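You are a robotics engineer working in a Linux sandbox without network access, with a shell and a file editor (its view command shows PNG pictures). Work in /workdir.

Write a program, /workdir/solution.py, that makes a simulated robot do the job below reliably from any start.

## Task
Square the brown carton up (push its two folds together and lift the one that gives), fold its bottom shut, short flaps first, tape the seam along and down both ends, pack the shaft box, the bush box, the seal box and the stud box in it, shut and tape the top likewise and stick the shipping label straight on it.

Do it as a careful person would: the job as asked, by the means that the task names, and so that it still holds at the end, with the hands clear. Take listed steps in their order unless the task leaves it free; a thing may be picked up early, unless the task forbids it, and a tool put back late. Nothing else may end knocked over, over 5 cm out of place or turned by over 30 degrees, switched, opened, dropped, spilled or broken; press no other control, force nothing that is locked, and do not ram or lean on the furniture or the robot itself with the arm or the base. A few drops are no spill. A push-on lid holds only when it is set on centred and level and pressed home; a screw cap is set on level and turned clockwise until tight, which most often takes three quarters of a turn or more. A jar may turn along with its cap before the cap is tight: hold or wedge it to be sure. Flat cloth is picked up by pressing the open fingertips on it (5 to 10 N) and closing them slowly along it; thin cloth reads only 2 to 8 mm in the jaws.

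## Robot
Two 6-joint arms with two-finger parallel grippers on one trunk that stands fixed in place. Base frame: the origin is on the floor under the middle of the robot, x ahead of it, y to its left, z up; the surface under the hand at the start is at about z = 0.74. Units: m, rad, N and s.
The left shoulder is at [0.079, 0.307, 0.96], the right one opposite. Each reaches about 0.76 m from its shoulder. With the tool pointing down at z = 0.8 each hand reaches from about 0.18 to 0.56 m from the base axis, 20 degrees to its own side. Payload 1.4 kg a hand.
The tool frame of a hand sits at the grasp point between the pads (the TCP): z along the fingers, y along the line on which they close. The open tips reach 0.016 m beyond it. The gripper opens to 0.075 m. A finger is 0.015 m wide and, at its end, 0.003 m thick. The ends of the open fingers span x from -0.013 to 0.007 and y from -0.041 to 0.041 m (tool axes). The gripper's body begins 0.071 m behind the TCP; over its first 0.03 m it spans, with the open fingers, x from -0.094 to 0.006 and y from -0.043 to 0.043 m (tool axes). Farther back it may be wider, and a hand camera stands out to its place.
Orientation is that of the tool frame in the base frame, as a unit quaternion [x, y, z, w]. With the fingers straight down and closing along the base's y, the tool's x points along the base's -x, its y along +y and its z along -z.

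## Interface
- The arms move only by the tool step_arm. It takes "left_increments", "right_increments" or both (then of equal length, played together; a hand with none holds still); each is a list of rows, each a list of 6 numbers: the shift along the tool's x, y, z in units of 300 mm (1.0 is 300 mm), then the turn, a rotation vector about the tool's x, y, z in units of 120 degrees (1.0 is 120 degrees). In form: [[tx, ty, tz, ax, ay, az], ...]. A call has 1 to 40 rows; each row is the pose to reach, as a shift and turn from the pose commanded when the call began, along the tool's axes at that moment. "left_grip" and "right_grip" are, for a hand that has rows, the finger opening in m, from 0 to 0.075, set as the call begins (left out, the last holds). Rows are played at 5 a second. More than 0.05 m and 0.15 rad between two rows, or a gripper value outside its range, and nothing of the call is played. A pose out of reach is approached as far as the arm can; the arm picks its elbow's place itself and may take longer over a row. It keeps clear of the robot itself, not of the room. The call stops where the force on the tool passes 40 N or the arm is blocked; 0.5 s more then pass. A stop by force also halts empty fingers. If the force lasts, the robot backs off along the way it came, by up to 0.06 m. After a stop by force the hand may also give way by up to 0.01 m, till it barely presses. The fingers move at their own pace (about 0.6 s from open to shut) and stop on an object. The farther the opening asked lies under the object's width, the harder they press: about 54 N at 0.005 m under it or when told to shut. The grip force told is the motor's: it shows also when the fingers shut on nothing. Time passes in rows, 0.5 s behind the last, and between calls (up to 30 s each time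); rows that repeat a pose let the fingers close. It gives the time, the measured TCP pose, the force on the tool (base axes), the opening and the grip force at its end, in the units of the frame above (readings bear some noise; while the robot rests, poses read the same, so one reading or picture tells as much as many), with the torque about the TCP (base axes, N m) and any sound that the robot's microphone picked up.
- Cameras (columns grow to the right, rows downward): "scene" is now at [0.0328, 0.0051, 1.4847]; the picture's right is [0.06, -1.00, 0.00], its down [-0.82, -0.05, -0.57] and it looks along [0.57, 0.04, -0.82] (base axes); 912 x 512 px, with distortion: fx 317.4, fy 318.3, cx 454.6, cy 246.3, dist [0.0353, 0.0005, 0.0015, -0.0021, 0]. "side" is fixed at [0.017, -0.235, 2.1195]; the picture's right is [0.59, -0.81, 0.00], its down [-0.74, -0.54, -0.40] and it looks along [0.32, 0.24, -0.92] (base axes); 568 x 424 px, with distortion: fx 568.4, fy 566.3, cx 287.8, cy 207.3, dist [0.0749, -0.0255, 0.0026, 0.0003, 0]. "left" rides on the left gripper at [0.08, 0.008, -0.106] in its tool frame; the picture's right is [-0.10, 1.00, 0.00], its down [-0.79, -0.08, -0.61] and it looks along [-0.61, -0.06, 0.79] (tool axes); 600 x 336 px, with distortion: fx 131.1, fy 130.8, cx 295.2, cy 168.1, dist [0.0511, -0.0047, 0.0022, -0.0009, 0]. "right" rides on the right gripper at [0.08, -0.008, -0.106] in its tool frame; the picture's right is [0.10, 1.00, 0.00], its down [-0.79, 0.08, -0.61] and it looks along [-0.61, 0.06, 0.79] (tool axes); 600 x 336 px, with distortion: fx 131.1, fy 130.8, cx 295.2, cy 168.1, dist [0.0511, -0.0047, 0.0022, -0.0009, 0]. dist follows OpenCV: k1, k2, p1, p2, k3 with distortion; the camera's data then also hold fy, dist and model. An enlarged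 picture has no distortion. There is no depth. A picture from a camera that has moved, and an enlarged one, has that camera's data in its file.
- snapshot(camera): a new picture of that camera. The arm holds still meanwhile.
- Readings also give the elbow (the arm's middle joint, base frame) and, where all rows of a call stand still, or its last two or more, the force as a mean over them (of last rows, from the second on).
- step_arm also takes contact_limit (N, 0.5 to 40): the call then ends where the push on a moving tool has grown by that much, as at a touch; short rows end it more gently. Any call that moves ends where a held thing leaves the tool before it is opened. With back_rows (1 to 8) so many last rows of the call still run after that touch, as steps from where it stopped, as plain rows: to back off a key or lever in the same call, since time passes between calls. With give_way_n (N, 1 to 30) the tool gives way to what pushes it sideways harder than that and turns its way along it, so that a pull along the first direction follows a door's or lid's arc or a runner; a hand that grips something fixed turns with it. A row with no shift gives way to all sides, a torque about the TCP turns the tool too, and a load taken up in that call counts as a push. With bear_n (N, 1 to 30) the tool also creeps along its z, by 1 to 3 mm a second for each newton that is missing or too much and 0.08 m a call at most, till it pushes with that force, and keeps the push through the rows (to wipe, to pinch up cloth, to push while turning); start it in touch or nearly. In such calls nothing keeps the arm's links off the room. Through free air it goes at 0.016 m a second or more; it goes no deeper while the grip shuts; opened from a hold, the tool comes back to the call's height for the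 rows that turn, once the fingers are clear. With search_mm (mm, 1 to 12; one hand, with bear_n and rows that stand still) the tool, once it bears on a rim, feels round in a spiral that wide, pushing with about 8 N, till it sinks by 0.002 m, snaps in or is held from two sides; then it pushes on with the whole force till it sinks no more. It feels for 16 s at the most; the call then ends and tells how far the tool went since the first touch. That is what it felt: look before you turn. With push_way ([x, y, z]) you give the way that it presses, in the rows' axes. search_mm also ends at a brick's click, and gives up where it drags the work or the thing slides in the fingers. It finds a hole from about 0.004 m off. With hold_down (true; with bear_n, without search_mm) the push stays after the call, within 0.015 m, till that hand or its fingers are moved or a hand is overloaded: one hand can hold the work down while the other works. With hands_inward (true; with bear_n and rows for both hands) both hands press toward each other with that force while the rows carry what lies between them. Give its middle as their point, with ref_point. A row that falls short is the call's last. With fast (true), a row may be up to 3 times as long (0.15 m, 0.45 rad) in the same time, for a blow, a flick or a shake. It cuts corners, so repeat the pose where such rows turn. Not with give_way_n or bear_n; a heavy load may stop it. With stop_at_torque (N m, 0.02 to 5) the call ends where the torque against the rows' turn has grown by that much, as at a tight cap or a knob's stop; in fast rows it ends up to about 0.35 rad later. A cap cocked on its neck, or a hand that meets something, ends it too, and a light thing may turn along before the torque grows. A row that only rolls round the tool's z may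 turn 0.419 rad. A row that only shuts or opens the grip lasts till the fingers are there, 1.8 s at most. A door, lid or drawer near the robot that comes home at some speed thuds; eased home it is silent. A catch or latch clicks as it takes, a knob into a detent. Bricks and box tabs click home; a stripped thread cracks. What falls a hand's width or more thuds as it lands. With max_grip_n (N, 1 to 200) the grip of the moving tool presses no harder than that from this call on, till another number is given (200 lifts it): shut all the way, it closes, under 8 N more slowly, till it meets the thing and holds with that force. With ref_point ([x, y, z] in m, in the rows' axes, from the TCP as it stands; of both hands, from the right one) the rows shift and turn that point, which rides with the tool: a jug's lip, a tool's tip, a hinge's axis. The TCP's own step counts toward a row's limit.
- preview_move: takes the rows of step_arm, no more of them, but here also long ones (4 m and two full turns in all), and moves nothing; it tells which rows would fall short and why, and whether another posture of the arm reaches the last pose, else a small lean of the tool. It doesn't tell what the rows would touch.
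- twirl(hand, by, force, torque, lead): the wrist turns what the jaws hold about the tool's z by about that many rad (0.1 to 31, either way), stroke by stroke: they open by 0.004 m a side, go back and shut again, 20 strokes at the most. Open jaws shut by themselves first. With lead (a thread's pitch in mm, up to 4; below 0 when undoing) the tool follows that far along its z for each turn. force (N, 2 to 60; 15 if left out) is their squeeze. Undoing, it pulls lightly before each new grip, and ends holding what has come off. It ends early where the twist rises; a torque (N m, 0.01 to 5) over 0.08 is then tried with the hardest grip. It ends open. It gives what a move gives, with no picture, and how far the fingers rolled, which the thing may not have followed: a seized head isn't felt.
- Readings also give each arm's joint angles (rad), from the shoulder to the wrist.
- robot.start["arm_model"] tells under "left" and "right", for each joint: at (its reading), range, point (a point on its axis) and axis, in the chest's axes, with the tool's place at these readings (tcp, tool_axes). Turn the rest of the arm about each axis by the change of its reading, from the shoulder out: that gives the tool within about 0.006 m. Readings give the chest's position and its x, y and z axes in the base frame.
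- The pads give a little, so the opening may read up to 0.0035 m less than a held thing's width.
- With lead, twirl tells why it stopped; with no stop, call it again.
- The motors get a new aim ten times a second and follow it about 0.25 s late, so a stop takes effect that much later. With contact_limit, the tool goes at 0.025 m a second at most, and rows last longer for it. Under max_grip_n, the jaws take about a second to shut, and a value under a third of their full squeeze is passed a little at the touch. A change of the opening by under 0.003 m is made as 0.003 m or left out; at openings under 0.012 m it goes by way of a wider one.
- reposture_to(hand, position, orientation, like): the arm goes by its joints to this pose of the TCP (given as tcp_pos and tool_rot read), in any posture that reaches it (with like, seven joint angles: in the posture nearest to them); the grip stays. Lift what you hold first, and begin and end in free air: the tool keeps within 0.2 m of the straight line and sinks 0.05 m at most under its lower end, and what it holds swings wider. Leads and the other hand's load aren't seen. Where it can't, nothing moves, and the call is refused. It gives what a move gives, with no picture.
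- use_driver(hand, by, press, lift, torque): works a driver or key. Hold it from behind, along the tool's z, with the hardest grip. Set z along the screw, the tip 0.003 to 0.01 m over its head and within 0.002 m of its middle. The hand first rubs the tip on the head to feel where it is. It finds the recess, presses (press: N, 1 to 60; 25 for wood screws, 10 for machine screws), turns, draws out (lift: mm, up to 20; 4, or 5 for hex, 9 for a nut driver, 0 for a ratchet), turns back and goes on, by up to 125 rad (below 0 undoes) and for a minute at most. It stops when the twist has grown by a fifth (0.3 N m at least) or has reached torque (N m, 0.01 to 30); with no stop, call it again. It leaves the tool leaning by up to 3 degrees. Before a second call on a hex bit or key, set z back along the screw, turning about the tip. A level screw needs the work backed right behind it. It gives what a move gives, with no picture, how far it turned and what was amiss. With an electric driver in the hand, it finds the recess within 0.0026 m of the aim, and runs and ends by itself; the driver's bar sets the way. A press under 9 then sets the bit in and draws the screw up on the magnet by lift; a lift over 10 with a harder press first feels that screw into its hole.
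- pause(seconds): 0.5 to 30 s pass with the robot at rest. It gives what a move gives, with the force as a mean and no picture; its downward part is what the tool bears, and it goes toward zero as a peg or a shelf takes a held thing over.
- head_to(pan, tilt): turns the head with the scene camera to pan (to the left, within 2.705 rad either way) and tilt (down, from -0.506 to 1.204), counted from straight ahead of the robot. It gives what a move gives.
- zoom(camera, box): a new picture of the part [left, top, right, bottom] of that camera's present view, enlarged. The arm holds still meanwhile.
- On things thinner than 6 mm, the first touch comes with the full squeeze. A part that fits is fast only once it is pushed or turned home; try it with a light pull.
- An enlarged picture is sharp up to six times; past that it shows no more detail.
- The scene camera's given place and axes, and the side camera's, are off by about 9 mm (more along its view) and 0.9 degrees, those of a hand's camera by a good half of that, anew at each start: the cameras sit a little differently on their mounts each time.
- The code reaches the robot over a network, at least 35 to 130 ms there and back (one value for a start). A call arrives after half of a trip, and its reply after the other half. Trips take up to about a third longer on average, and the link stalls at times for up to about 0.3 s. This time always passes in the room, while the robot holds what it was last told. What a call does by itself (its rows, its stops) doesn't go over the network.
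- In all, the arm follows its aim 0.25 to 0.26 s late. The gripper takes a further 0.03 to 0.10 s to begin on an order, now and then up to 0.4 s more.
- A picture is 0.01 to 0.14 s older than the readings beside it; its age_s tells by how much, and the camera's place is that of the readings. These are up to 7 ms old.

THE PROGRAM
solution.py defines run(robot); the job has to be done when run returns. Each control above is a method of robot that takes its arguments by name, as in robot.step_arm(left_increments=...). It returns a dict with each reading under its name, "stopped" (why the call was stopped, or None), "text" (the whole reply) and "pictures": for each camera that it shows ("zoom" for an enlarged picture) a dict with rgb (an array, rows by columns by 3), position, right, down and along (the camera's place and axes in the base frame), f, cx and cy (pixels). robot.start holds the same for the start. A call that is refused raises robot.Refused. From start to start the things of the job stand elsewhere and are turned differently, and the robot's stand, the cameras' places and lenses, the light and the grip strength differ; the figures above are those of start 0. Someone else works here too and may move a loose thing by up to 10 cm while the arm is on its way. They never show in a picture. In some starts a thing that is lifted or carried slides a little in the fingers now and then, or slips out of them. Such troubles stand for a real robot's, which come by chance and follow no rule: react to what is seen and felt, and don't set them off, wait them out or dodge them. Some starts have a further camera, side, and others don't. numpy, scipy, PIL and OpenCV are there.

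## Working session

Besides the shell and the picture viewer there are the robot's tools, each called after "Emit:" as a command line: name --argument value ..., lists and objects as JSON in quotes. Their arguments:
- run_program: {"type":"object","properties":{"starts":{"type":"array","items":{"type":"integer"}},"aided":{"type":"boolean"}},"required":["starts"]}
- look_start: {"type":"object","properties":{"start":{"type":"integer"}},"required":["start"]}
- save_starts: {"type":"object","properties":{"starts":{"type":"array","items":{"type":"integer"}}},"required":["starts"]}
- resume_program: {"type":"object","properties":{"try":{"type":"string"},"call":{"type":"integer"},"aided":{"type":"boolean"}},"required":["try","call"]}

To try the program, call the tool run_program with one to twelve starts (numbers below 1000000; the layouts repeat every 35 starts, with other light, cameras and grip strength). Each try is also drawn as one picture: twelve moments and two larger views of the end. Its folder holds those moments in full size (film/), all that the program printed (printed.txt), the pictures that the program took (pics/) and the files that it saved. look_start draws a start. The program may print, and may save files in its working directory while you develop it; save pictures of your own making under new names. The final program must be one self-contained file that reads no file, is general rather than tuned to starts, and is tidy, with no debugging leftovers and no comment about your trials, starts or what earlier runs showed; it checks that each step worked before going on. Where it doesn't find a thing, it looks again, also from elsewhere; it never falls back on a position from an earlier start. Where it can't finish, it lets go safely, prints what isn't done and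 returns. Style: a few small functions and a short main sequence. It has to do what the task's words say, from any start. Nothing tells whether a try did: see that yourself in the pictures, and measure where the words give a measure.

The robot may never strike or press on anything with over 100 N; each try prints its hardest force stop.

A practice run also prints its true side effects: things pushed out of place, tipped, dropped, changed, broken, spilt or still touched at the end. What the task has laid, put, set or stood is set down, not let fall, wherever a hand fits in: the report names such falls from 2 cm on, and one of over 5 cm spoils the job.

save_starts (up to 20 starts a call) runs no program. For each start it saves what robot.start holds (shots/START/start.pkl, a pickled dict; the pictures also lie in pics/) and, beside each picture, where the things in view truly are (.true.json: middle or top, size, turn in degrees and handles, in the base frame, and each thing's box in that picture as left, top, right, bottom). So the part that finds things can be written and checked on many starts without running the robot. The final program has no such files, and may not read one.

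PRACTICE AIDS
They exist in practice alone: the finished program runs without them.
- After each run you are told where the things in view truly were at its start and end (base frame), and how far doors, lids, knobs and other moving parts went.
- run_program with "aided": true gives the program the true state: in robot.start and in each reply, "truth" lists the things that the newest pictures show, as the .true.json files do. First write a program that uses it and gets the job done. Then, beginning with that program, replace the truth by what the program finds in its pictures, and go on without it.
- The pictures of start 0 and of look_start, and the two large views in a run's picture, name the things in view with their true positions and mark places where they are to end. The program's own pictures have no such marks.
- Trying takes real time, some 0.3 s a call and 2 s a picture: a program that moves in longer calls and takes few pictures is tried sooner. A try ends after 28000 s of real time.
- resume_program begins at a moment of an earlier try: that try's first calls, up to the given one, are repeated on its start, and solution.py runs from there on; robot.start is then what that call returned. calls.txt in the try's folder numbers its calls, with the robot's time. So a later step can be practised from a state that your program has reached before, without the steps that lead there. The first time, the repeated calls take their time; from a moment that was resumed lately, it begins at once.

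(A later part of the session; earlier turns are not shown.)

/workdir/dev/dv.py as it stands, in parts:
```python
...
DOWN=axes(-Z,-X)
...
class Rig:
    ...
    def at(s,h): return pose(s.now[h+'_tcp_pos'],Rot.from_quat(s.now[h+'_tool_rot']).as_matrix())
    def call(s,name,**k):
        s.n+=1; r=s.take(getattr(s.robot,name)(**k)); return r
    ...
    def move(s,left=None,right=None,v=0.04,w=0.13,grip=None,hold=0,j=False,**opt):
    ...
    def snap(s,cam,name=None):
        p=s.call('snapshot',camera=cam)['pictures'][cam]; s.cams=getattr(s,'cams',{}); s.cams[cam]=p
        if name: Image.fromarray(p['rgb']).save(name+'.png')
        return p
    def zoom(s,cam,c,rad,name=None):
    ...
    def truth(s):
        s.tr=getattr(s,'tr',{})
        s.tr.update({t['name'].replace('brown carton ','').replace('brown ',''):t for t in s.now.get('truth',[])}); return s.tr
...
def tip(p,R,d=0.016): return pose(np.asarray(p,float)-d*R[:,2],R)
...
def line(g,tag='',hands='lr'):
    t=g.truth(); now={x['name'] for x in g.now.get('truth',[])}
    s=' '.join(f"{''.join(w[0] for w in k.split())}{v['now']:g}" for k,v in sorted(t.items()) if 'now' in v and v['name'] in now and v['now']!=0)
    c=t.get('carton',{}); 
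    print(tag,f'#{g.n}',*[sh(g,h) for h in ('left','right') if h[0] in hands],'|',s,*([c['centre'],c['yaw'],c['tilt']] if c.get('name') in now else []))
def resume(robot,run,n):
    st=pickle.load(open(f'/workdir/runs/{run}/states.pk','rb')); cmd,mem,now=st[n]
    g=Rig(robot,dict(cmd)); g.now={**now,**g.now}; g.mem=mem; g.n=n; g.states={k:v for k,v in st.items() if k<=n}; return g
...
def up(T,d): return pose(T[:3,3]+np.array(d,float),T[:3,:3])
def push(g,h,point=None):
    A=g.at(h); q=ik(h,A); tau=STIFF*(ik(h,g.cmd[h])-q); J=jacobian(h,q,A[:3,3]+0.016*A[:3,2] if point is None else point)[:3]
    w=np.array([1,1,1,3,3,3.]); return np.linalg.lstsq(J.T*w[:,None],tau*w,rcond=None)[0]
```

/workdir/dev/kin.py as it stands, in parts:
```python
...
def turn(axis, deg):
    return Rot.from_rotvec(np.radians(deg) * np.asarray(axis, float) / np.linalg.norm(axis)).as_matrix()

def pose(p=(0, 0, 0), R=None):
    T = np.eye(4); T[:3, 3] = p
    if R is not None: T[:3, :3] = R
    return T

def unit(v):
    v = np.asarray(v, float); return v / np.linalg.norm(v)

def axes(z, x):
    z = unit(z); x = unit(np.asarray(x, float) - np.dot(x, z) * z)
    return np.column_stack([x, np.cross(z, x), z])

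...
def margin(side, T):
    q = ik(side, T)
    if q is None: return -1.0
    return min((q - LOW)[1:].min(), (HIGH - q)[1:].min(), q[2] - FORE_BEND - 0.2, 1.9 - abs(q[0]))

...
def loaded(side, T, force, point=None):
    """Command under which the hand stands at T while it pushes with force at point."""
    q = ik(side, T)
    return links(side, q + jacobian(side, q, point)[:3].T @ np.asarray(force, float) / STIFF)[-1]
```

```bash
cd /workdir; cat > solution.py <<'E'
import sys; sys.path.insert(0,'/workdir/dev')
from dv import *
def run(robot):
    g=Rig(robot); g.lax=1; P=np.array([0.40,0.26,0.751]); 
    RL=turn(X,-30)@DOWN
    g.move(left=tip(P+0.05*Z,RL),right=tip([0.40,-0.06,0.85],DOWN),grip={'left':0,'right':0})
    g.move(left=loaded('left',tip(P,RL),-20*Z,P),v=0.01); g.snap('scene'); line(g,'hold','l')
    Q=np.array([0.42,-0.05,0.754])
    for tilt,az,o in ((35,0,0),(35,45,0),(35,-45,0),(35,90,0),(35,-90,0),(20,0,0),(50,0,0),(35,0,0.03),(15,180,0),(35,135,0)):
        # az: which side of the finger is lowest (0: +x edge, 90: +y face)
        best=max((turn(Z,a)@DOWN@turn([np.sin(np.radians(az)),-np.cos(np.radians(az)),0],tilt) for a in range(-180,180,10)),key=lambda R:margin('right',tip(Q,R))+0.3*(R[0,2]*0.7+R[1,2]*0.7))
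        R=best; out=[]
        g.move(right=tip(Q+0.06*Z,R),grip={'right':o},j=True)
        g.move(right=loaded('right',tip(Q,R),-8*Z,Q),v=0.01); t0=(g.at('right')@[0,0,0.016,1])[:3]
        for d in (0.03*X,-0.03*X,0.04*Y,-0.04*Y):
            g.move(right=loaded('right',tip(Q+d,R),-8*Z,Q+d),v=0.005); t=(g.at('right')@[0,0,0.016,1])[:3]; out.append(f"{push(g,'right').round(0)}{((t-t0)*1000).round(0)[:2]}")
        print(tilt,az,o,R[2].round(2),*out); g.move(right=tip(Q+0.06*Z,R))
    g.end()
E
```

```text
(no output)
```

Emit:
run_program --starts '[31]' --aided true

```text
start 31: the program ran to its end; ended at 190 s after 73 calls; force stops 0; side effects: spares carton left is still touched; spares carton left top is still touched; picture: runs/024_start31/film.png
truly, at the start (base frame, m): brown carton middle [0.357, 0.168, 0.742], turned -90.0 degrees; shaft box middle [0.648, 0.315, 0.765], turned 13.0 degrees; brown carton inside top [0.313, 0.167, 0.828], turned -90.0 degrees; bush box middle [0.5, 0.406, 0.757], turned 10.0 degrees; seal box middle [0.57, 0.203, 0.753], turned 54.0 degrees; stud box middle [0.367, 0.39, 0.754], turned -4.0 degrees; shipping label middle [0.3, -0.462, 0.815], turned -118.0 degrees; brown carton back bottom flap middle [0.265, -0.003, 0.752], turned to 0.0 degrees (shut 90.0, open 0.0); brown carton back wall middle [0.359, -0.002, 0.752], turned to 178.0 degrees (shut 90.0, open 0.0); brown carton left bottom flap middle [0.267, 0.202, 0.749], turned to 0.0 degrees (shut 90.0, open 0.0); brown carton left wall middle [0.357, 0.203, 0.749], turned to 2.0 degrees (shut 90.0, open 0.0); brown carton back top flap middle [0.452, -0.001, 0.752], turned to 0.0 degrees (shut 90.0, open 0.0); brown carton front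 bottom flap middle [0.264, 0.167, 0.742], turned to 0.0 degrees (shut 90.0, open 0.0); brown carton left top flap middle [0.447, 0.204, 0.749], turned to 0.0 degrees (shut 90.0, open 0.0); brown carton front top flap middle [0.451, 0.168, 0.742], turned to 0.0 degrees (shut 90.0, open 0.0); red tape gun middle [0.48, -0.273, 0.769], turned 5.0 degrees
truly, at the end (base frame, m): brown carton middle [0.367, 0.16, 0.742], turned -83.0 degrees; shaft box middle [0.648, 0.315, 0.765], turned 13.0 degrees; brown carton inside top [0.323, 0.155, 0.829], turned -83.0 degrees; bush box middle [0.5, 0.406, 0.757], turned 10.0 degrees; seal box middle [0.57, 0.203, 0.753], turned 54.0 degrees; stud box middle [0.367, 0.39, 0.754], turned -4.0 degrees; shipping label middle [0.3, -0.462, 0.815], turned -118.0 degrees; brown carton back wall middle [0.387, -0.009, 0.752], turned to 178.0 degrees (shut 90.0, open 0.0); brown carton left wall middle [0.363, 0.195, 0.748], turned to 2.0 degrees (shut 90.0, open 0.0); brown carton left top flap middle [0.453, 0.205, 0.748], turned to 0.0 degrees (shut 90.0, open 0.0); brown carton back top flap middle [0.48, 0.002, 0.751], turned to 0.4 degrees (shut 90.0, open 0.0); brown carton front top flap middle [0.461, 0.171, 0.742], turned to 0.1 degrees (shut 90.0, open 0.0); brown carton back bottom flap middle [0.294, -0.019, 0.752], turned to 0.0 degrees (shut 90.0, open 0.0); brown carton left bottom flap middle [0.274, 0.185, 0.748], turned to 0.0 degrees (shut 90.0, open 0.0); brown carton front bottom flap middle [0.274, 0.149, 0.742], turned to 0.0 degrees (shut 90.0, open 0.0); red tape gun middle [0.48, -0.273, 0.769], turned 5.0 degrees
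truly, parts that move: brown carton back bottom flap turns from 90 (shut) to 0 (open) degrees: 0 at the start, 0 to 0 on the way, 0 at the end; brown carton back wall turns from 90 (shut) to 0 (open) degrees: 178 at the start, 178 to 178 on the way, 178 at the end; brown carton left bottom flap turns from 90 (shut) to 0 (open) degrees: 0 at the start, 0 to 0 on the way, 0 at the end; brown carton left wall turns from 90 (shut) to 0 (open) degrees: 2 at the start, 2 to 2 on the way, 2 at the end; brown carton back top flap turns from 90 (shut) to 0 (open) degrees: 0 at the start, 0 to 0.4 on the way, 0.4 at the end; brown carton front bottom flap turns from 90 (shut) to 0 (open) degrees: 0 at the start, 0 to 0 on the way, 0 at the end; brown carton left top flap turns from 90 (shut) to 0 (open) degrees: 0 at the start, 0 to 0 on the way, 0 at the end; brown carton front top flap turns from 90 (shut) to 0 (open) degrees: 0 at the start, 0 to 0.1 on the way, 0.1 at the end
hold #3 L(397,284,758) d(4,-11,40) r(-4,0,2) F(1,2,18) o0 | bw178 lw2 [0.357, 0.168, 0.742] -90.0 0
35 0 0 [-0.57  0.   -0.82] [  6.   6. -20.][ 3. -2.] [  1.   4. -13.][-1.  2.] [  5.  12. -25.][1. 5.] [ 2. -4. -8.][ 4. -5.]
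35 45 0 [-0.41 -0.41 -0.82] [  9.   1. -19.][21. -1.] [-4.  2. -6.][4. 3.] [  4.   5. -15.][6. 4.] [  6.  -2. -14.][ 9. -3.]
35 -45 0 [-0.41  0.41 -0.82] [  6.   6. -18.][ 2. -1.] [  0.   5. -13.][-1.  2.] [  5.  14. -25.][0. 4.] [ 1. -5. -6.][ 3. -7.]
35 90 0 [-0.   -0.57 -0.82] [  7.   0. -15.][29.  1.] [-5.  1. -5.][-2.  4.] [  5.   4. -14.][-0.  5.] [  7.  -3. -14.][ 6. -3.]
35 -90 0 [-0.    0.57 -0.82] [  5.   7. -16.][ 1. -0.] [ -1.   4. -11.][-0.  2.] [  4.  18. -25.][1. 6.] [ 1. -4. -6.][  5. -16.]
20 0 0 [-0.34  0.   -0.94] [  5.   2. -15.][ 3. -3.] [-1.  2. -9.][-2.  2.] [  2.   6. -15.][-1.  4.] [ 2. -4. -9.][ 2. -5.]
50 0 0 [-0.77  0.   -0.64] [  1.   1. -11.][28. -0.] [-1.  0. -9.][-21.  -2.] [  1.   2. -11.][ 0. 39.] [-1. -1. -8.][  5. -39.]
35 0 0.03 [-0.57  0.   -0.82] [  7.   6. -22.][ 4. -3.] [  0.   4. -13.][-0.  2.] [  5.  11. -25.][2. 5.] [ 2. -3. -9.][ 4. -6.]
15 180 0 [ 0.26 -0.   -0.97] [ 3.  2. -9.][ 1. -1.] [-2.  2. -9.][-3.  2.] [ -0.   9. -14.][-1.  5.] [ 1. -5. -5.][  1. -11.]
35 135 0 [ 0.41 -0.41 -0.82] [  7.  -1. -14.][24.  0.] [-5.  1. -7.][-4.  3.] [  3.   5. -11.][-1.  4.] [  7.  -5. -13.][ 7. -3.]
```

```bash
cd /workdir; cat >> dev/dv.py <<'E'
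def hand_points(o):
    P=[]
    for s in (1,-1):
        f=np.array([[0.007,0,0.016],[-0.008,0,0.016],[0.007,0.003,0.016],[-0.008,0.003,0.016],[0.004,0,-0.068],[-0.088,0,-0.068],[0.004,0.02,-0.068],[-0.088,0.02,-0.068]])
        f[:,1]=s*(f[:,1]+o/2); P+=list(f)
    for bx in (((-0.094,0.006),(-0.043,0.043),(-0.071,-0.095)),((-0.074,-0.014),(-0.03,0.03),(-0.095,-0.2)),((0.075,0.105),(-0.022,0.022),(-0.105,-0.137))):
        P+=[[a,b,c] for a in bx[0] for b in bx[1] for c in bx[2]]
    return np.array(P)
def lowest(T,o): return (hand_points(o)@T[2,:3]).min()+T[2,3]
E
cd dev; python3 - <<'E'
from dv import *
def hand(side,c,p,s,roll,half=0.12):
    sg=1 if side=='left' else -1
    z=np.array([0,-sg*np.sin(np.radians(s)),-np.cos(np.radians(s))]); R=turn(Y,p)@axes(z,Z)@turn(Z,roll)
    return tip(np.array(c)+sg*half*Y,R)
for s in (65,72):
  for side in ('left','right'):
   for roll in (-90,-45,0,45,90):
    print(s,side,roll,' '.join(f'{margin(side,hand(side,c,p,s,roll)):5.2f}/{lowest(hand(side,c,p,s,roll),0.075):.3f}' for c,p in (([0.356,0.14,0.85],-60),([0.38,0.03,0.92],-60),([0.38,0.03,0.92],-20),([0.38,0.03,0.92],15),([0.38,0.03,0.88],30))))
E
cd ..; sed -i 's/s=55/s=70/' solution.py; cat > solution.py <<'E'
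import sys; sys.path.insert(0,'/workdir/dev')
from dv import *
def both(c,p,s=70,out=0,F=0,half=0.12):
    R=turn(Y,p)@axes([0,-np.sin(np.radians(s)),-np.cos(np.radians(s))],Z)
    R2=turn(Y,p+8)@axes([0,np.sin(np.radians(s)),-np.cos(np.radians(s))],Z)@turn(Z,-45)
    P=np.array(c)+(half+out)*Y; Q=np.array(c)-(half+out)*Y
    return dict(left=loaded('left',tip(P,R),-F*Y,P),right=loaded('right',tip(Q,R2),F*Y,Q))
def run(robot):
    g=resume(robot,'017_start31',49); c=np.array([0.356,0.14,0.86]); F=8
    b=both(c,-60,out=0.04)
    g.move(left=[up(b['left'],[0,0,0.03]),b['left']],right=[up(b['right'],[0,-0.03,0.05]),b['right']],grip={'left':0.075},j=True); g.snap('scene'); line(g,'pre')
    g.move(**both(c,-60),v=0.015); line(g,'touch')
    g.move(**both(c,-60,F=F),v=0.01); line(g,'sq')
    g.zoom('scene',c,0.25,'a')
    c2=np.array([0.38,0.03,0.925])
    g.move(**both(c+0.06*Z,-60,F=F),v=0.015); line(g,'up')
    g.move(**both(c2,-60,F=F),v=0.015); line(g,'over')
    for p in (-40,-20,0,20):
        seq=[both(c2,q,F=F) for q in np.arange(p-17.5,p+1,2.5)]
        g.move(left=[b['left'] for b in seq],right=[b['right'] for b in seq]); line(g,f'p{p}')
    g.zoom('scene',c2,0.25,'b')
    g.end()
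E
```

```text
65 left -90  0.23/0.765 -0.99/0.835 -0.94/0.874 -0.97/0.883 -0.99/0.845
65 left -45  0.22/0.768 -0.14/0.838 -0.05/0.858 -0.10/0.870 -0.13/0.841
65 left 0  0.21/0.778  0.30/0.848  0.38/0.859  0.42/0.862  0.29/0.813
65 left 45  0.20/0.810  0.32/0.880  0.38/0.873  0.38/0.859  0.25/0.818
65 left 90  0.19/0.775  0.35/0.845  0.39/0.883  0.34/0.881  0.19/0.822
65 right -90  0.27/0.775  0.47/0.845  0.46/0.883  0.39/0.881  0.36/0.822
65 right -45  0.21/0.810  0.50/0.880  0.44/0.873  0.39/0.859  0.37/0.818
65 right 0  0.06/0.778  0.40/0.848  0.31/0.859  0.30/0.862  0.32/0.813
65 right 45 -0.62/0.768 -0.41/0.838 -0.53/0.858 -0.54/0.870 -0.52/0.841
65 right 90 -0.73/0.765 -0.92/0.835 -0.75/0.874 -0.72/0.883 -0.76/0.845
72 left -90  0.27/0.759 -0.88/0.829 -0.79/0.863 -0.85/0.881 -0.89/0.842
72 left -45  0.24/0.762 -0.03/0.832  0.09/0.845  0.01/0.856 -0.04/0.829
72 left 0  0.22/0.771  0.18/0.841  0.26/0.846  0.33/0.848  0.29/0.801
72 left 45  0.21/0.807  0.19/0.877  0.26/0.860  0.31/0.845  0.25/0.805
72 left 90  0.11/0.767  0.21/0.837  0.26/0.881  0.30/0.869  0.19/0.811
72 right -90  0.20/0.767  0.39/0.837  0.33/0.881  0.27/0.869  0.24/0.811
72 right -45  0.15/0.807  0.36/0.877  0.31/0.860  0.27/0.845  0.25/0.805
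72 right 0  0.02/0.771  0.35/0.841  0.29/0.846  0.26/0.848  0.25/0.801
72 right 45 -0.64/0.762 -0.42/0.832 -0.56/0.845 -0.59/0.856 -0.57/0.829
72 right 90 -0.72/0.759 -0.91/0.829 -0.73/0.863 -0.67/0.881 -0.70/0.842
```

Emit:
resume_program --try "017_start31" --call 49 --aided true

```text
start 31: the program ran to its end; ended at 184 s after 12 calls; force stops 0; side effects: spares carton back is still touched; picture: runs/025_start31/film.png
truly, at the start (base frame, m): brown carton middle [0.357, 0.168, 0.742], turned -90.0 degrees; shaft box middle [0.648, 0.315, 0.765], turned 13.0 degrees; brown carton inside top [0.313, 0.167, 0.828], turned -90.0 degrees; bush box middle [0.5, 0.406, 0.757], turned 10.0 degrees; seal box middle [0.57, 0.203, 0.753], turned 54.0 degrees; stud box middle [0.367, 0.39, 0.754], turned -4.0 degrees; shipping label middle [0.3, -0.462, 0.815], turned -118.0 degrees; brown carton back bottom flap middle [0.265, -0.003, 0.752], turned to 0.0 degrees (shut 90.0, open 0.0); brown carton back wall middle [0.359, -0.002, 0.752], turned to 178.0 degrees (shut 90.0, open 0.0); brown carton left bottom flap middle [0.267, 0.202, 0.749], turned to 0.0 degrees (shut 90.0, open 0.0); brown carton left wall middle [0.357, 0.203, 0.749], turned to 2.0 degrees (shut 90.0, open 0.0); brown carton back top flap middle [0.452, -0.001, 0.752], turned to 0.0 degrees (shut 90.0, open 0.0); brown carton front bottom flap middle [0.264, 0.167, 0.742], turned to 0.0 degrees (shut 90.0, open 0.0); brown carton left top flap middle [0.447, 0.204, 0.749], turned to 0.0 degrees (shut 90.0, open 0.0); brown carton front top flap middle [0.451, 0.168, 0.742], turned to 0.0 degrees (shut 90.0, open 0.0); red tape gun middle [0.48, -0.273, 0.769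], turned 5.0 degrees
truly, at the end (base frame, m): brown carton middle [0.364, 0.005, 0.742], turned -97.0 degrees; shaft box middle [0.648, 0.315, 0.765], turned 13.0 degrees; bush box middle [0.5, 0.406, 0.757], turned 10.0 degrees; seal box middle [0.57, 0.203, 0.753], turned 54.0 degrees; stud box middle [0.366, 0.389, 0.754], turned -4.0 degrees; shipping label middle [0.3, -0.462, 0.815], turned -118.0 degrees; brown carton left wall middle [0.378, 0.13, 0.829], turned to 92.5 degrees (shut 90.0, open 0.0); brown carton back wall middle [0.365, 0.013, 0.915], turned to 87.5 degrees (shut 90.0, open 0.0); brown carton right wall middle [0.35, -0.112, 0.829], turned to 92.5 degrees (shut 90.0, open 0.0); brown carton back top flap middle [0.458, 0.002, 0.915], turned to 0.2 degrees (shut 90.0, open 0.0); brown carton right top flap middle [0.44, -0.122, 0.828], turned to -0.0 degrees (shut 90.0, open 0.0); brown carton left top flap middle [0.467, 0.12, 0.829], turned to 0.3 degrees (shut 90.0, open 0.0); brown carton left bottom flap middle [0.289, 0.14, 0.829], turned to 0.0 degrees (shut 90.0, open 0.0); brown carton back bottom flap middle [0.271, 0.023, 0.915], turned to 0.1 degrees (shut 90.0, open 0.0); brown carton right bottom flap middle [0.261, -0.102, 0.828], turned to -0.0 degrees (shut 90.0, open 0.0); brown carton front bottom flap middle [0.271, 0.016, 0.742], turned to 0.4 degrees (shut 90.0, open 0.0)
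truly, parts that move: brown carton back bottom flap turns from 90 (shut) to 0 (open) degrees: 0 at the start, 0 to 0.1 on the way, 0.1 at the end; brown carton back wall turns from 90 (shut) to 0 (open) degrees: 178 at the start, 80.8 to 178 on the way, 87.5 at the end; brown carton left bottom flap turns from 90 (shut) to 0 (open) degrees: 0 at the start, 0 to 0 on the way, 0 at the end; brown carton left wall turns from 90 (shut) to 0 (open) degrees: 2 at the start, 2 to 99.2 on the way, 92.5 at the end; brown carton back top flap turns from 90 (shut) to 0 (open) degrees: 0 at the start, 0 to 0.2 on the way, 0.2 at the end; brown carton front bottom flap turns from 90 (shut) to 0 (open) degrees: 0 at the start, 0 to 0.4 on the way, 0.4 at the end; brown carton left top flap turns from 90 (shut) to 0 (open) degrees: 0 at the start, 0 to 0.3 on the way, 0.3 at the end; brown carton front top flap turns from 90 (shut) to 0 (open) degrees: 0 at the start, 0 to 0 on the way, 0 at the end
pre #51 L(350,315,865) d(-1,-0,2) r(0,0,-0) F(-1,-2,2) o75 R(351,-37,864) d(-0,-2,1) r(-0,-0,0) F(-2,-2,5) o0 | bw86 ltf0.3 lw94 rw94 [0.356, 0.14, 0.742] -91.0 0
touch #52 L(351,278,861) d(-0,3,-1) r(0,1,-0) F(0,6,-3) o75 R(350,3,864) d(-1,-2,1) r(-0,-0,0) F(-2,-1,2) o0 | bw91 ltf0.3 lw89 rw89 [0.357, 0.14, 0.742] -91.0 0
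sq #53 L(350,275,861) d(4,11,-3) r(1,-1,1) F(2,10,-2) o75 R(350,4,865) d(5,-12,-7) r(-1,1,-2) F(-1,-10,0) o0 | bw89.3 ltf0.3 lw90.7 rw90.7 [0.356, 0.136, 0.742] -90.0 0
up #55 L(349,275,919) d(3,10,-5) r(2,-2,1) F(3,13,-3) o75 R(352,4,918) d(7,-12,-13) r(-2,2,-3) F(1,-7,-2) o0 | bw89.4 ltf0.3 lw90.6 rw90.6 [0.359, 0.138, 0.797] -90.0 2
over #56 L(376,166,925) d(9,11,-3) r(1,-1,3) F(0,10,1) o75 R(377,-105,925) d(10,-10,-7) r(-1,0,-4) F(-1,-7,-4) o0 | bw90.5 ltf0.3 lw89.5 rw89.5 [0.381, 0.03, 0.805] -90.0 1
p-40 #57 L(376,164,928) d(6,9,-3) r(1,-1,2) F(-1,6,-2) o75 R(379,-105,930) d(10,-11,-3) r(-2,-1,-3) F(2,-8,0) o0 | bw80.8 ltf0.3 lw99.2 rw99.2 [0.335, 0.026, 0.796] -93.0 20
p-20 #58 L(372,156,933) d(0,2,0) r(-0,0,0) F(-4,-3,1) o75 R(372,-94,935) d(-1,0,0) r(-0,-0,-0) F(-5,0,2) o0 | bbf0.1 btf0.2 bw88 ltf0.3 lw92 rw92 [0.364, 0.005, 0.742] -96.0 0
p0 #59 L(374,154,934) d(-1,-0,1) r(-0,-0,0) F(2,2,0) o75 R(374,-94,937) d(-2,0,3) r(0,-1,-0) F(-2,1,0) o0 | bbf0.1 btf0.2 bw87.8 ltf0.3 lw92.2 rw92.2 [0.364, 0.005, 0.742] -96.0 0
p20 #60 L(378,155,935) d(0,1,2) r(-0,-1,0) F(-2,-1,0) o75 R(378,-93,939) d(-0,1,5) r(1,-1,-0) F(-6,4,4) o0 | bbf0.1 btf0.2 bw87.5 ltf0.3 lw92.5 rw92.5 [0.364, 0.005, 0.742] -97.0 0
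```

```bash
cd /workdir; cat > solution.py <<'E'
import sys; sys.path.insert(0,'/workdir/dev')
from dv import *
def both(c,p,s=70,out=0,F=0,half=0.12):
    R=turn(Y,p)@axes([0,-np.sin(np.radians(s)),-np.cos(np.radians(s))],Z)
    R2=turn(Y,p+8)@axes([0,np.sin(np.radians(s)),-np.cos(np.radians(s))],Z)@turn(Z,-45)
    P=np.array(c)+(half+out)*Y; Q=np.array(c)-(half+out)*Y
    return dict(left=loaded('left',tip(P,R),-F*Y,P),right=loaded('right',tip(Q,R2),F*Y,Q))
def rel(g):
    t=g.truth(); out=''
    for h,w,offs in (('left','left wall',(0.039,-0.039)),('right','right wall',(0,))):
        c=np.array(t[w]['centre']); a=unit(t[w]['axis']); b=unit((c-t[w]['pivot'])-((c-t[w]['pivot'])@a)*a); n=np.cross(a,b)
        for o in offs:
            p=(g.at(h)@[0,o,0.016,1])[:3]-c; out+=f' {h[0]}({p@a*1000:.0f},{p@b*1000:.0f},{p@n*1000:.0f})'
    return out+f" a{a.round(2)} {t['left wall']['now']} {push(g,'left').round(0)} {push(g,'right').round(0)}"
def run(robot):
    g=resume(robot,'025_start31',56); F=8; c2=np.array([0.38,0.03,0.925]); g.snap('scene'); print(rel(g))
    for p in np.arange(-58,-19,2.5):
        g.move(**both(c2,p,F=F),w=0.02); print(p,rel(g))
    g.end()
E
```

```text
(no output)
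```

Emit:
resume_program --try "025_start31" --call 56 --aided true

```text
start 31: the program ran to its end; ended at 195 s after 17 calls; force stops 0; side effects: none; picture: runs/026_start31/film.png
truly, at the start (base frame, m): brown carton middle [0.357, 0.168, 0.742], turned -90.0 degrees; shaft box middle [0.648, 0.315, 0.765], turned 13.0 degrees; brown carton inside top [0.313, 0.167, 0.828], turned -90.0 degrees; bush box middle [0.5, 0.406, 0.757], turned 10.0 degrees; seal box middle [0.57, 0.203, 0.753], turned 54.0 degrees; stud box middle [0.367, 0.39, 0.754], turned -4.0 degrees; shipping label middle [0.3, -0.462, 0.815], turned -118.0 degrees; brown carton back bottom flap middle [0.265, -0.003, 0.752], turned to 0.0 degrees (shut 90.0, open 0.0); brown carton back wall middle [0.359, -0.002, 0.752], turned to 178.0 degrees (shut 90.0, open 0.0); brown carton left bottom flap middle [0.267, 0.202, 0.749], turned to 0.0 degrees (shut 90.0, open 0.0); brown carton left wall middle [0.357, 0.203, 0.749], turned to 2.0 degrees (shut 90.0, open 0.0); brown carton back top flap middle [0.452, -0.001, 0.752], turned to 0.0 degrees (shut 90.0, open 0.0); brown carton front bottom flap middle [0.264, 0.167, 0.742], turned to 0.0 degrees (shut 90.0, open 0.0); brown carton left top flap middle [0.447, 0.204, 0.749], turned to 0.0 degrees (shut 90.0, open 0.0); brown carton front top flap middle [0.451, 0.168, 0.742], turned to 0.0 degrees (shut 90.0, open 0.0); red tape gun middle [0.48, -0.273, 0.769], turned 5.0 degrees
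truly, at the end (base frame, m): brown carton middle [0.36, 0.009, 0.742], turned -97.0 degrees; shaft box middle [0.648, 0.315, 0.765], turned 13.0 degrees; bush box middle [0.5, 0.406, 0.757], turned 10.0 degrees; seal box middle [0.57, 0.203, 0.753], turned 54.0 degrees; stud box middle [0.366, 0.389, 0.754], turned -4.0 degrees; shipping label middle [0.3, -0.462, 0.815], turned -118.0 degrees; brown carton right wall middle [0.345, -0.111, 0.829], turned to 90.2 degrees (shut 90.0, open 0.0); brown carton back wall middle [0.36, 0.01, 0.915], turned to 89.8 degrees (shut 90.0, open 0.0); brown carton left wall middle [0.374, 0.13, 0.829], turned to 90.2 degrees (shut 90.0, open 0.0); brown carton right top flap middle [0.435, -0.122, 0.829], turned to -0.0 degrees (shut 90.0, open 0.0); brown carton back top flap middle [0.453, -0.001, 0.915], turned to 0.2 degrees (shut 90.0, open 0.0); brown carton left bottom flap middle [0.285, 0.141, 0.829], turned to 0.0 degrees (shut 90.0, open 0.0); brown carton left top flap middle [0.464, 0.119, 0.829], turned to 0.3 degrees (shut 90.0, open 0.0); brown carton right bottom flap middle [0.256, -0.101, 0.829], turned to -0.0 degrees (shut 90.0, open 0.0); brown carton back bottom flap middle [0.267, 0.021, 0.915], turned to 0.1 degrees (shut 90.0, open 0.0); brown carton front bottom flap middle [0.267, 0.02, 0.742], turned to 0.5 degrees (shut 90.0, open 0.0)
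truly, parts that move: brown carton back bottom flap turns from 90 (shut) to 0 (open) degrees: 0 at the start, 0 to 0.1 on the way, 0.1 at the end; brown carton back wall turns from 90 (shut) to 0 (open) degrees: 178 at the start, 71.5 to 178 on the way, 89.8 at the end; brown carton left bottom flap turns from 90 (shut) to 0 (open) degrees: 0 at the start, 0 to 0 on the way, 0 at the end; brown carton left wall turns from 90 (shut) to 0 (open) degrees: 2 at the start, 2 to 108.5 on the way, 90.2 at the end; brown carton back top flap turns from 90 (shut) to 0 (open) degrees: 0 at the start, 0 to 0.2 on the way, 0.2 at the end; brown carton front bottom flap turns from 90 (shut) to 0 (open) degrees: 0 at the start, 0 to 0.5 on the way, 0.5 at the end; brown carton left top flap turns from 90 (shut) to 0 (open) degrees: 0 at the start, 0 to 0.3 on the way, 0.3 at the end; brown carton front top flap turns from 90 (shut) to 0 (open) degrees: 0 at the start, 0 to 0 on the way, 0 at the end
 l(19,2,0) l(-20,-65,-1) r(-1,28,3) a[-1.  0.  0.] 89.5 [ 0. -9.  1.] [-1.  7.  1.]
-58.0  l(20,2,1) l(-19,-66,-1) r(-0,28,2) a[-1.    0.    0.05] 89.1 [ 1. -9.  1.] [-1.  7.  1.]
-55.5  l(20,3,-0) l(-19,-65,-1) r(0,28,2) a[-1.   -0.01  0.09] 88.8 [ 1. -9.  1.] [-0.  8.  1.]
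-53.0  l(19,2,-1) l(-19,-66,-2) r(0,27,2) a[-0.99 -0.01  0.14] 88.5 [  1. -10.   1.] [-0.  8.  1.]
-50.5  l(20,3,-0) l(-19,-65,-1) r(-0,27,2) a[-0.98 -0.01  0.18] 88.9 [ 1. -9.  1.] [-0.  8.  1.]
-48.0  l(19,3,0) l(-20,-65,-0) r(0,26,3) a[-0.98 -0.01  0.21] 88.9 [ 0. -9.  1.] [-0.  8.  0.]
-45.5  l(20,3,0) l(-19,-65,-1) r(-0,25,3) a[-0.97 -0.01  0.26] 88.2 [ 1. -9.  1.] [-1.  8.  0.]
-43.0  l(19,3,-0) l(-20,-64,-1) r(-0,25,2) a[-0.96 -0.01  0.29] 88.2 [ 1. -9.  0.] [-1.  8.  0.]
-40.5  l(19,2,-1) l(-20,-65,-1) r(-3,66,3) a[-0.95  0.01  0.32] 98.5 [ 1. -8.  0.] [-0.  8.  0.]
-38.0  l(22,3,-1) l(-20,-64,-1) r(-5,66,3) a[-0.95  0.03  0.32] 101.3 [-1. -7. -1.] [0. 7. 0.]
-35.5  l(23,2,-0) l(-20,-63,-1) r(-4,70,3) a[-0.94  0.03  0.33] 102.1 [-1. -7. -1.] [ 0.  7. -0.]
-33.0  l(25,1,-1) l(-20,-63,-2) r(-4,68,3) a[-0.94  0.04  0.33] 102.8 [-1. -7. -1.] [ 0.  7. -0.]
-30.5  l(32,-10,-1) l(-30,-58,-4) r(-15,92,8) a[-0.99  0.09  0.1 ] 108.5 [-0. -5. -1.] [ 1.  4. -0.]
-28.0  l(36,-82,-8) l(-33,-118,-16) r(-23,100,35) a[-0.99  0.12  0.  ] 90.2 [ 0. -1. -0.] [ 0.  1. -0.]
-25.5  l(38,-84,-7) l(-33,-117,-15) r(-24,100,35) a[-0.99  0.12  0.  ] 90.2 [ 1. -1. -1.] [-0.  1. -0.]
-23.0  l(37,-85,-7) l(-34,-115,-15) r(-23,100,35) a[-0.99  0.12  0.  ] 90.2 [-0. -0. -0.] [ 0.  1. -0.]
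-20.5  l(37,-87,-7) l(-36,-114,-14) r(-23,100,35) a[-0.99  0.12  0.  ] 90.2 [-1.  0. -0.] [ 0.  1. -0.]
```

```bash
cd /workdir; cat runs/008_start31/solution.py; cat runs/008_start31/printed.txt; cat runs/009_start31/solution.py; cat runs/009_start31/printed.txt
```

```text
import sys; sys.path.insert(0,'/workdir/dev')
from dv import *
def run(robot):
    g=Rig(robot); c=np.array([0.357,0.168,0.74]); g.move(left=tip(c+[0,0.135,0.12],DOWN),right=tip(c+[0,-0.305,0.12],DOWN),grip={'left':0,'right':0}); g.snap('scene')
    for tl,tr,zr in ((20,15,0.0),(0,0,0),(45,45,0.004),(45,60,0.009),(10,30,0.002),(40,-5,0)):
        t=g.truth(); c=np.array(t['left wall']['centre']); c[2]=0.74; c[1]-=0.035
        RL=turn(X,-tl)@DOWN; RR=turn(X,tr)@DOWN
        L=c+[0,0.137,0]; Rr=c+[0,-0.307,zr]
        g.move(left=[tip(L+0.03*Z,RL),tip(L,RL)],right=[tip(Rr+0.03*Z,RR),tip(Rr,RR)],v=0.01)
        L=L-0.016*Y; Rr=Rr+0.016*Y
        g.move(left=tip(L,RL),right=tip(Rr,RR),v=0.005)
        f=22; out=[]
        for z in (0,0.01,0.025,0.025,0.0):
            g.move(left=loaded('left',tip(L,RL),-f*Y-2*Z,L),right=loaded('right',tip(Rr+z*Z,RR),f*Y+f*z/0.41*-Z+(z>0)*Z,Rr+z*Z),v=0.01,w=0.05,hold=3)
            out.append((g.truth()['left wall']['now'],g.truth()['carton']['tilt']))
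            if z==0.025 and len(out)==4: line(g,f'{tl} {tr}')
            if out[-1][0]>6: break
        print(out)
        if out[-1][0]>6: line(g); break
        g.move(left=[tip(L,RL),tip(L+0.015*Y,RL),tip(L+0.015*Y+0.03*Z,RL)],right=[tip(Rr,RR),tip(Rr-0.015*Y,RR),tip(Rr-0.015*Y+0.03*Z,RR)],v=0.01,w=0.05)
    g.zoom('scene',c-0.08*Y,0.18,'c')
20 15 #8 L(355,287,757) d(18,74,-27) r(19,-5,-2) F(-1,19,2) o0 R(360,-118,780) d(-9,-86,-46) r(-22,2,-4) F(1,-20,-2) o0 | bw178 ftf0.1 lw2 [0.359, 0.166, 0.748] -89.0 3
[(2.0, 0), (2.0, 1), (2.0, 3), (2.0, 3), (2.0, 0)]
0 0 #16 L(357,281,757) d(2,87,-12) r(21,-1,-1) F(1,21,2) o0 R(364,-114,779) d(-16,-107,-40) r(-24,4,-2) F(1,-21,1) o0 | bw178 ftf0.1 lw2 [0.358, 0.165, 0.747] -89.0 3
[(2.0, 0), (2.0, 1), (2.0, 3), (2.0, 3), (2.0, 0)]
[(2.0, 0), (4.8, 0), (11.0, 0)]
 #23 L(358,291,753) d(17,57,-34) r(15,-8,-3) F(2,18,0) o0 R(360,-128,787) d(11,-42,-33) r(-12,-1,-5) F(-0,-18,0) o0 | bw169 ftf0.1 lw11 [0.36, 0.164, 0.742] -89.0 0
import sys; sys.path.insert(0,'/workdir/dev')
from dv import *
def run(robot):
    cmd,now=pickle.load(open('/workdir/runs/008_start31/log.pk','rb'))[-1]
    g=Rig(robot,cmd); g.n=23; g.mem={}
    c=np.array([0.36,0.164,0.74]); hinge=c-0.12*Y+0.004*Z
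    RL=turn(X,-45)@DOWN; RR=turn(X,45)@DOWN; L=c+0.12*Y
    g.zoom('scene',hinge-0.17*Y+0.03*Z,0.04,'a'); g.zoom('scene',L,0.04,'b')
    for a,f in ((16,14),(22,10),(30,7),(45,4),(60,3),(75,2),(90,2)):
        p=hinge+0.166*np.array([0,-np.cos(np.radians(a)),np.sin(np.radians(a))])
        g.move(left=loaded('left',tip(L,RL),-f*Y-3*Z,L),right=loaded('right',tip(p,RR),f*Y+1*Z,p),v=0.008,w=0.04); line(g,f'a{a}')
    g.zoom('scene',c+0.08*Z,0.18,'c')
    for d in (0.02,0.04,0.06):
        g.move(right=tip(p-d*Y,RR),v=0.005); line(g,f'back{d}')
    g.call('pause',seconds=3); line(g)
    for d in (0.03,0.06,0.09):
        q=p+d*Y-0.03*Z-d*d*3*Z
        g.move(right=[tip(p-0.06*Y-0.03*Z,RR),tip(q,RR)],v=0.01); line(g,f'over{d}')
        g.move(right=tip(p-0.08*Y-0.03*Z,RR),v=0.01); line(g,'rel')
    g.zoom('scene',c+0.08*Z,0.18,'d'); g.end()
a16 #27 L(358,292,752) d(10,37,-15) r(8,-4,-1) F(-5,9,4) o0 R(362,-122,810) d(7,-32,-20) r(-8,-0,-4) F(2,-14,2) o0 | bw160.9 ftf0.1 lw19.1 [0.361, 0.164, 0.742] -89.0 0
a22 #28 L(359,294,752) d(8,26,-8) r(6,-3,-1) F(-0,9,1) o0 R(362,-115,828) d(5,-21,-12) r(-5,-1,-2) F(3,-11,0) o0 | bw154.6 ftf0.1 lw25.4 [0.361, 0.164, 0.742] -89.0 0
a30 #29 L(359,295,751) d(5,18,-3) r(4,-2,-0) F(0,6,1) o0 R(362,-105,847) d(3,-14,-8) r(-3,-1,-1) F(-0,-7,1) o0 | bw146.9 ftf0.1 lw33.1 [0.361, 0.164, 0.742] -89.0 0
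a45 #30 L(358,296,750) d(2,9,1) r(2,-0,0) F(3,8,1) o0 R(359,-80,878) d(-1,-7,-6) r(-2,0,-1) F(4,-3,-1) o0 | bw133.8 ftf0.1 lw46.2 [0.36, 0.165, 0.742] -89.0 0
a60 #31 L(358,296,750) d(0,6,3) r(1,0,0) F(-1,2,3) o0 R(359,-46,905) d(-1,-5,-4) r(-1,0,-1) F(1,-3,-1) o0 | bw119.5 ftf0.1 lw60.5 [0.36, 0.164, 0.742] -89.0 0
a75 #32 L(358,296,750) d(-1,2,4) r(0,0,0) F(-0,0,2) o0 R(359,-8,922) d(-1,-5,-2) r(-1,0,-0) F(-3,-4,0) o0 | bw105.5 ftf0.1 lw74.5 [0.36, 0.164, 0.742] -89.0 0
a90 #33 L(358,296,750) d(-1,2,4) r(0,0,0) F(-2,1,3) o0 R(359,36,930) d(-2,-5,-0) r(-1,1,-0) F(-3,-2,0) o0 | bw90.6 ftf0.1 lw89.5 [0.36, 0.164, 0.743] -88.0 0
back0.02 #35 L(358,296,750) d(-1,2,4) r(0,0,0) F(-1,1,3) o0 R(360,16,928) d(-0,3,7) r(1,-0,0) F(0,-1,2) o0 | bw96.8 ftf0.1 lw83.2 rw83.2 [0.36, 0.164, 0.743] -88.0 0
back0.04 #36 L(358,296,750) d(-1,2,4) r(0,0,0) F(-2,1,3) o0 R(361,-6,923) d(1,2,2) r(1,0,0) F(2,-0,1) o0 | bw104.4 ftf0.1 lw75.6 rw75.6 [0.36, 0.164, 0.742] -88.0 0
back0.06 #37 L(358,296,750) d(-1,2,4) r(0,0,0) F(-1,2,2) o0 R(361,-27,918) d(1,0,-4) r(-0,0,-0) F(2,0,0) o0 | bw111.9 ftf0.1 lw68.1 rw68.1 [0.36, 0.164, 0.742] -88.0 0
 #38 L(358,296,750) d(-1,2,4) r(0,0,0) F(-1,2,2) o0 R(361,-27,918) d(1,0,-4) r(-0,0,-0) F(2,1,-1) o0 | bw112 ftf0.1 lw68 rw68 [0.36, 0.164, 0.742] -88.0 0
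over0.03 #39 L(358,296,750) d(-1,3,4) r(0,0,0) F(0,-0,2) o0 R(356,76,924) d(-4,13,35) r(6,-0,3) F(-5,-2,7) o0 | bw75.9 ftf0.1 lw104.1 rw104.1 [0.36, 0.164, 0.743] -88.0 1
rel #40 L(358,296,750) d(-1,3,4) r(0,0,0) F(-1,1,2) o0 R(364,-43,906) d(4,5,15) r(3,-1,0) F(1,-1,3) o0 | bw117.8 ftf0.1 lw62.2 rw62.2 [0.36, 0.164, 0.742] -88.0 0
over0.06 #41 L(358,296,750) d(-1,3,4) r(0,1,0) F(-1,2,1) o0 R(363,105,914) d(3,12,33) r(6,-2,1) F(-1,-1,5) o0 | btf-0.4 bw62.9 ftf0.1 ltf4.9 lw117.1 rw117.1 [0.36, 0.156, 0.745] -89.0 1
rel #42 L(358,296,750) d(-1,3,4) r(0,1,0) F(-2,1,3) o0 R(367,-42,907) d(7,5,16) r(3,-1,-0) F(1,0,1) o0 | btf-0.4 bw117.1 ftf0.1 ltf1.2 lw62.9 rw62.9 [0.36, 0.162, 0.742] -89.0 0
over0.09 #43 L(359,297,750) d(-0,3,4) r(0,1,1) F(1,1,1) o0 R(362,122,890) d(3,-1,23) r(3,0,1) F(-6,-9,5) o0 | btf-1.6 bw45 ftf0.1 ltf4.3 lw135 rw135 [0.357, 0.131, 0.748] -91.0 3
rel #44 L(359,297,750) d(-0,3,5) r(0,1,1) F(-1,1,2) o0 R(362,-36,907) d(2,12,15) r(4,-1,1) F(4,4,2) o0 | btf-1.1 bw61.2 ltf1 lw118.8 rw118.8 [0.354, 0.012, 0.742] -91.0 0
```

```bash
cd /workdir; cat > dev/ex.py <<'E'
from dv import *
def square(g,c,hold=30):
    g.move(left=tip(c+[0,0.135,0.12],DOWN),right=tip(c+[0,-0.305,0.12],DOWN),grip={'left':0,'right':0}); g.snap('scene')
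    RL=turn(X,-45)@DOWN; RR=turn(X,45)@DOWN
    for zr in (0.004,0.001,0.007,-0.002,0.01):
        c=np.array(g.truth()['left wall']['centre']); c[2]=0.74; c[1]-=0.035
        L=c+[0,0.137,0]; Rr=c+[0,-0.307,zr]
        g.move(left=[tip(L+0.03*Z,RL),tip(L,RL)],right=[tip(Rr+0.03*Z,RR),tip(Rr,RR)],v=0.01)
        L=L-0.016*Y; Rr=Rr+0.016*Y
        g.move(left=tip(L,RL),right=tip(Rr,RR),v=0.005); f=22; out=[]
        for z in (0,0.01,0.025):
            g.move(left=loaded('left',tip(L,RL),-f*Y-2*Z,L),right=loaded('right',tip(Rr+z*Z,RR),f*Y+f*z/0.41*-Z+(z>0)*Z,Rr+z*Z),v=0.01,w=0.05,hold=3)
            out.append((g.truth()['left wall']['now'],g.truth()['carton']['tilt']))
            if out[-1][0]>6: break
        print('square',zr,out)
        if out[-1][0]>6: break
        g.move(left=[tip(L,RL),tip(L+0.015*Y,RL),tip(L+0.015*Y+0.03*Z,RL)],right=[tip(Rr,RR),tip(Rr-0.015*Y,RR),tip(Rr-0.015*Y+0.03*Z,RR)],v=0.01,w=0.05)
    else: raise SystemExit
    c=np.array(g.truth()['carton']['centre']); c[2]=0.74; hinge=c-0.12*Y+0.004*Z; L=c+0.12*Y
    at=lambda a,r: hinge+r*np.array([0,-np.cos(np.radians(a)),np.sin(np.radians(a))])
    ls,rs=[],[]
    for a,f in ((16,14),(22,10),(30,7),(45,4),(60,3),(75,2),(90,2)):
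        p=at(a,0.166); ls.append(loaded('left',tip(L,RL),-f*Y-3*Z,L)); rs.append(loaded('right',tip(p,RR),f*Y+1*Z,p))
    g.move(left=ls,right=rs,v=0.008,w=0.04); RL=turn(X,-62)@DOWN; ls,rs=[],[]
    for a in (95,105,115,125,133):
        p=at(a,0.17); ls.append(loaded('left',tip(L,RL),-4*Y-2*Z,L)); rs.append(loaded('right',tip(p,RR),unit(L-p)*4,p))
    g.move(left=ls,right=rs,v=0.006,w=0.06); g.call('pause',seconds=hold); a=g.truth()['left wall']['now']
    g.move(right=g.cmd['right']@pose([0,0,-0.1]),v=0.02)
    g.move(left=[up(g.at('left'),[0,0.015,0.01]),pose([c[0],c[1]+0.175,0.86],turn(Y,-15)@RL)],right=[up(g.cmd['right'],[0,0,0.03]),up(g.cmd['right'],[0,-0.16,0.03])],v=0.02); g.snap('scene')
    print('over',a,'rest',g.truth()['left wall']['now'],'#',g.n)
def rel(g):
    t=g.truth(); out=''
    for h,w in (('left','left wall'),('right','right wall')):
        c=np.array(t[w]['centre']); a=unit(t[w]['axis']); b=unit((c-t[w]['pivot'])-((c-t[w]['pivot'])@a)*a); n=np.cross(a,b)
        p=(g.at(h)@[0,0,0.016,1])[:3]-c; out+=f' {h[0]}({p@a*1000:.0f},{p@b*1000:.0f},{p@n*1000:.0f})'
    return out+f" t{np.degrees(np.arctan2(a[2],-a[0])):.0f} {t['left wall']['now']}"
E
cat > solution.py <<'E'
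import sys; sys.path.insert(0,'/workdir/dev')
from ex import *
def both(c,p,s=70,out=0,F=0,half=0.12):
    R=turn(Y,p)@axes([0,-np.sin(np.radians(s)),-np.cos(np.radians(s))],Z)
    R2=turn(Y,p+8)@axes([0,np.sin(np.radians(s)),-np.cos(np.radians(s))],Z)@turn(Z,-45)
    P=np.array(c)+(half+out)*Y; Q=np.array(c)-(half+out)*Y
    return dict(left=loaded('left',tip(P,R),-F*Y,P),right=loaded('right',tip(Q,R2),F*Y,Q))
def run(robot):
    g=Rig(robot); square(g,np.array([0.357,0.168,0.74]))
    t=g.truth(); c=(np.array(t['left wall']['centre'])+t['right wall']['centre'])/2; c[2]=0.85; F=8
    b=both(c,-60,out=0.05)
    g.move(left=[up(b['left'],[0,0,0.03]),b['left']],right=[up(b['right'],[0,-0.03,0.05]),b['right']],grip={'left':0.075},j=True)
    g.move(**both(c,-60),v=0.015); g.move(**both(c,-60,F=F),v=0.01); g.snap('scene'); print('sq',rel(g))
    c2=np.array([0.38,0.03,0.925])
    g.move(**both(c+0.06*Z,-60,F=F),v=0.015); print('up',rel(g))
    g.move(**both(c2,-60,F=F),v=0.015); print('over',rel(g))
    for p in range(-50,21,10):
        seq=[both(c2,q,F=F) for q in np.arange(p-7.5,p+1,2.5)]
        g.move(left=[b['left'] for b in seq],right=[b['right'] for b in seq]); print(p,rel(g))
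    g.end()
E
```

```text
(no output)
```

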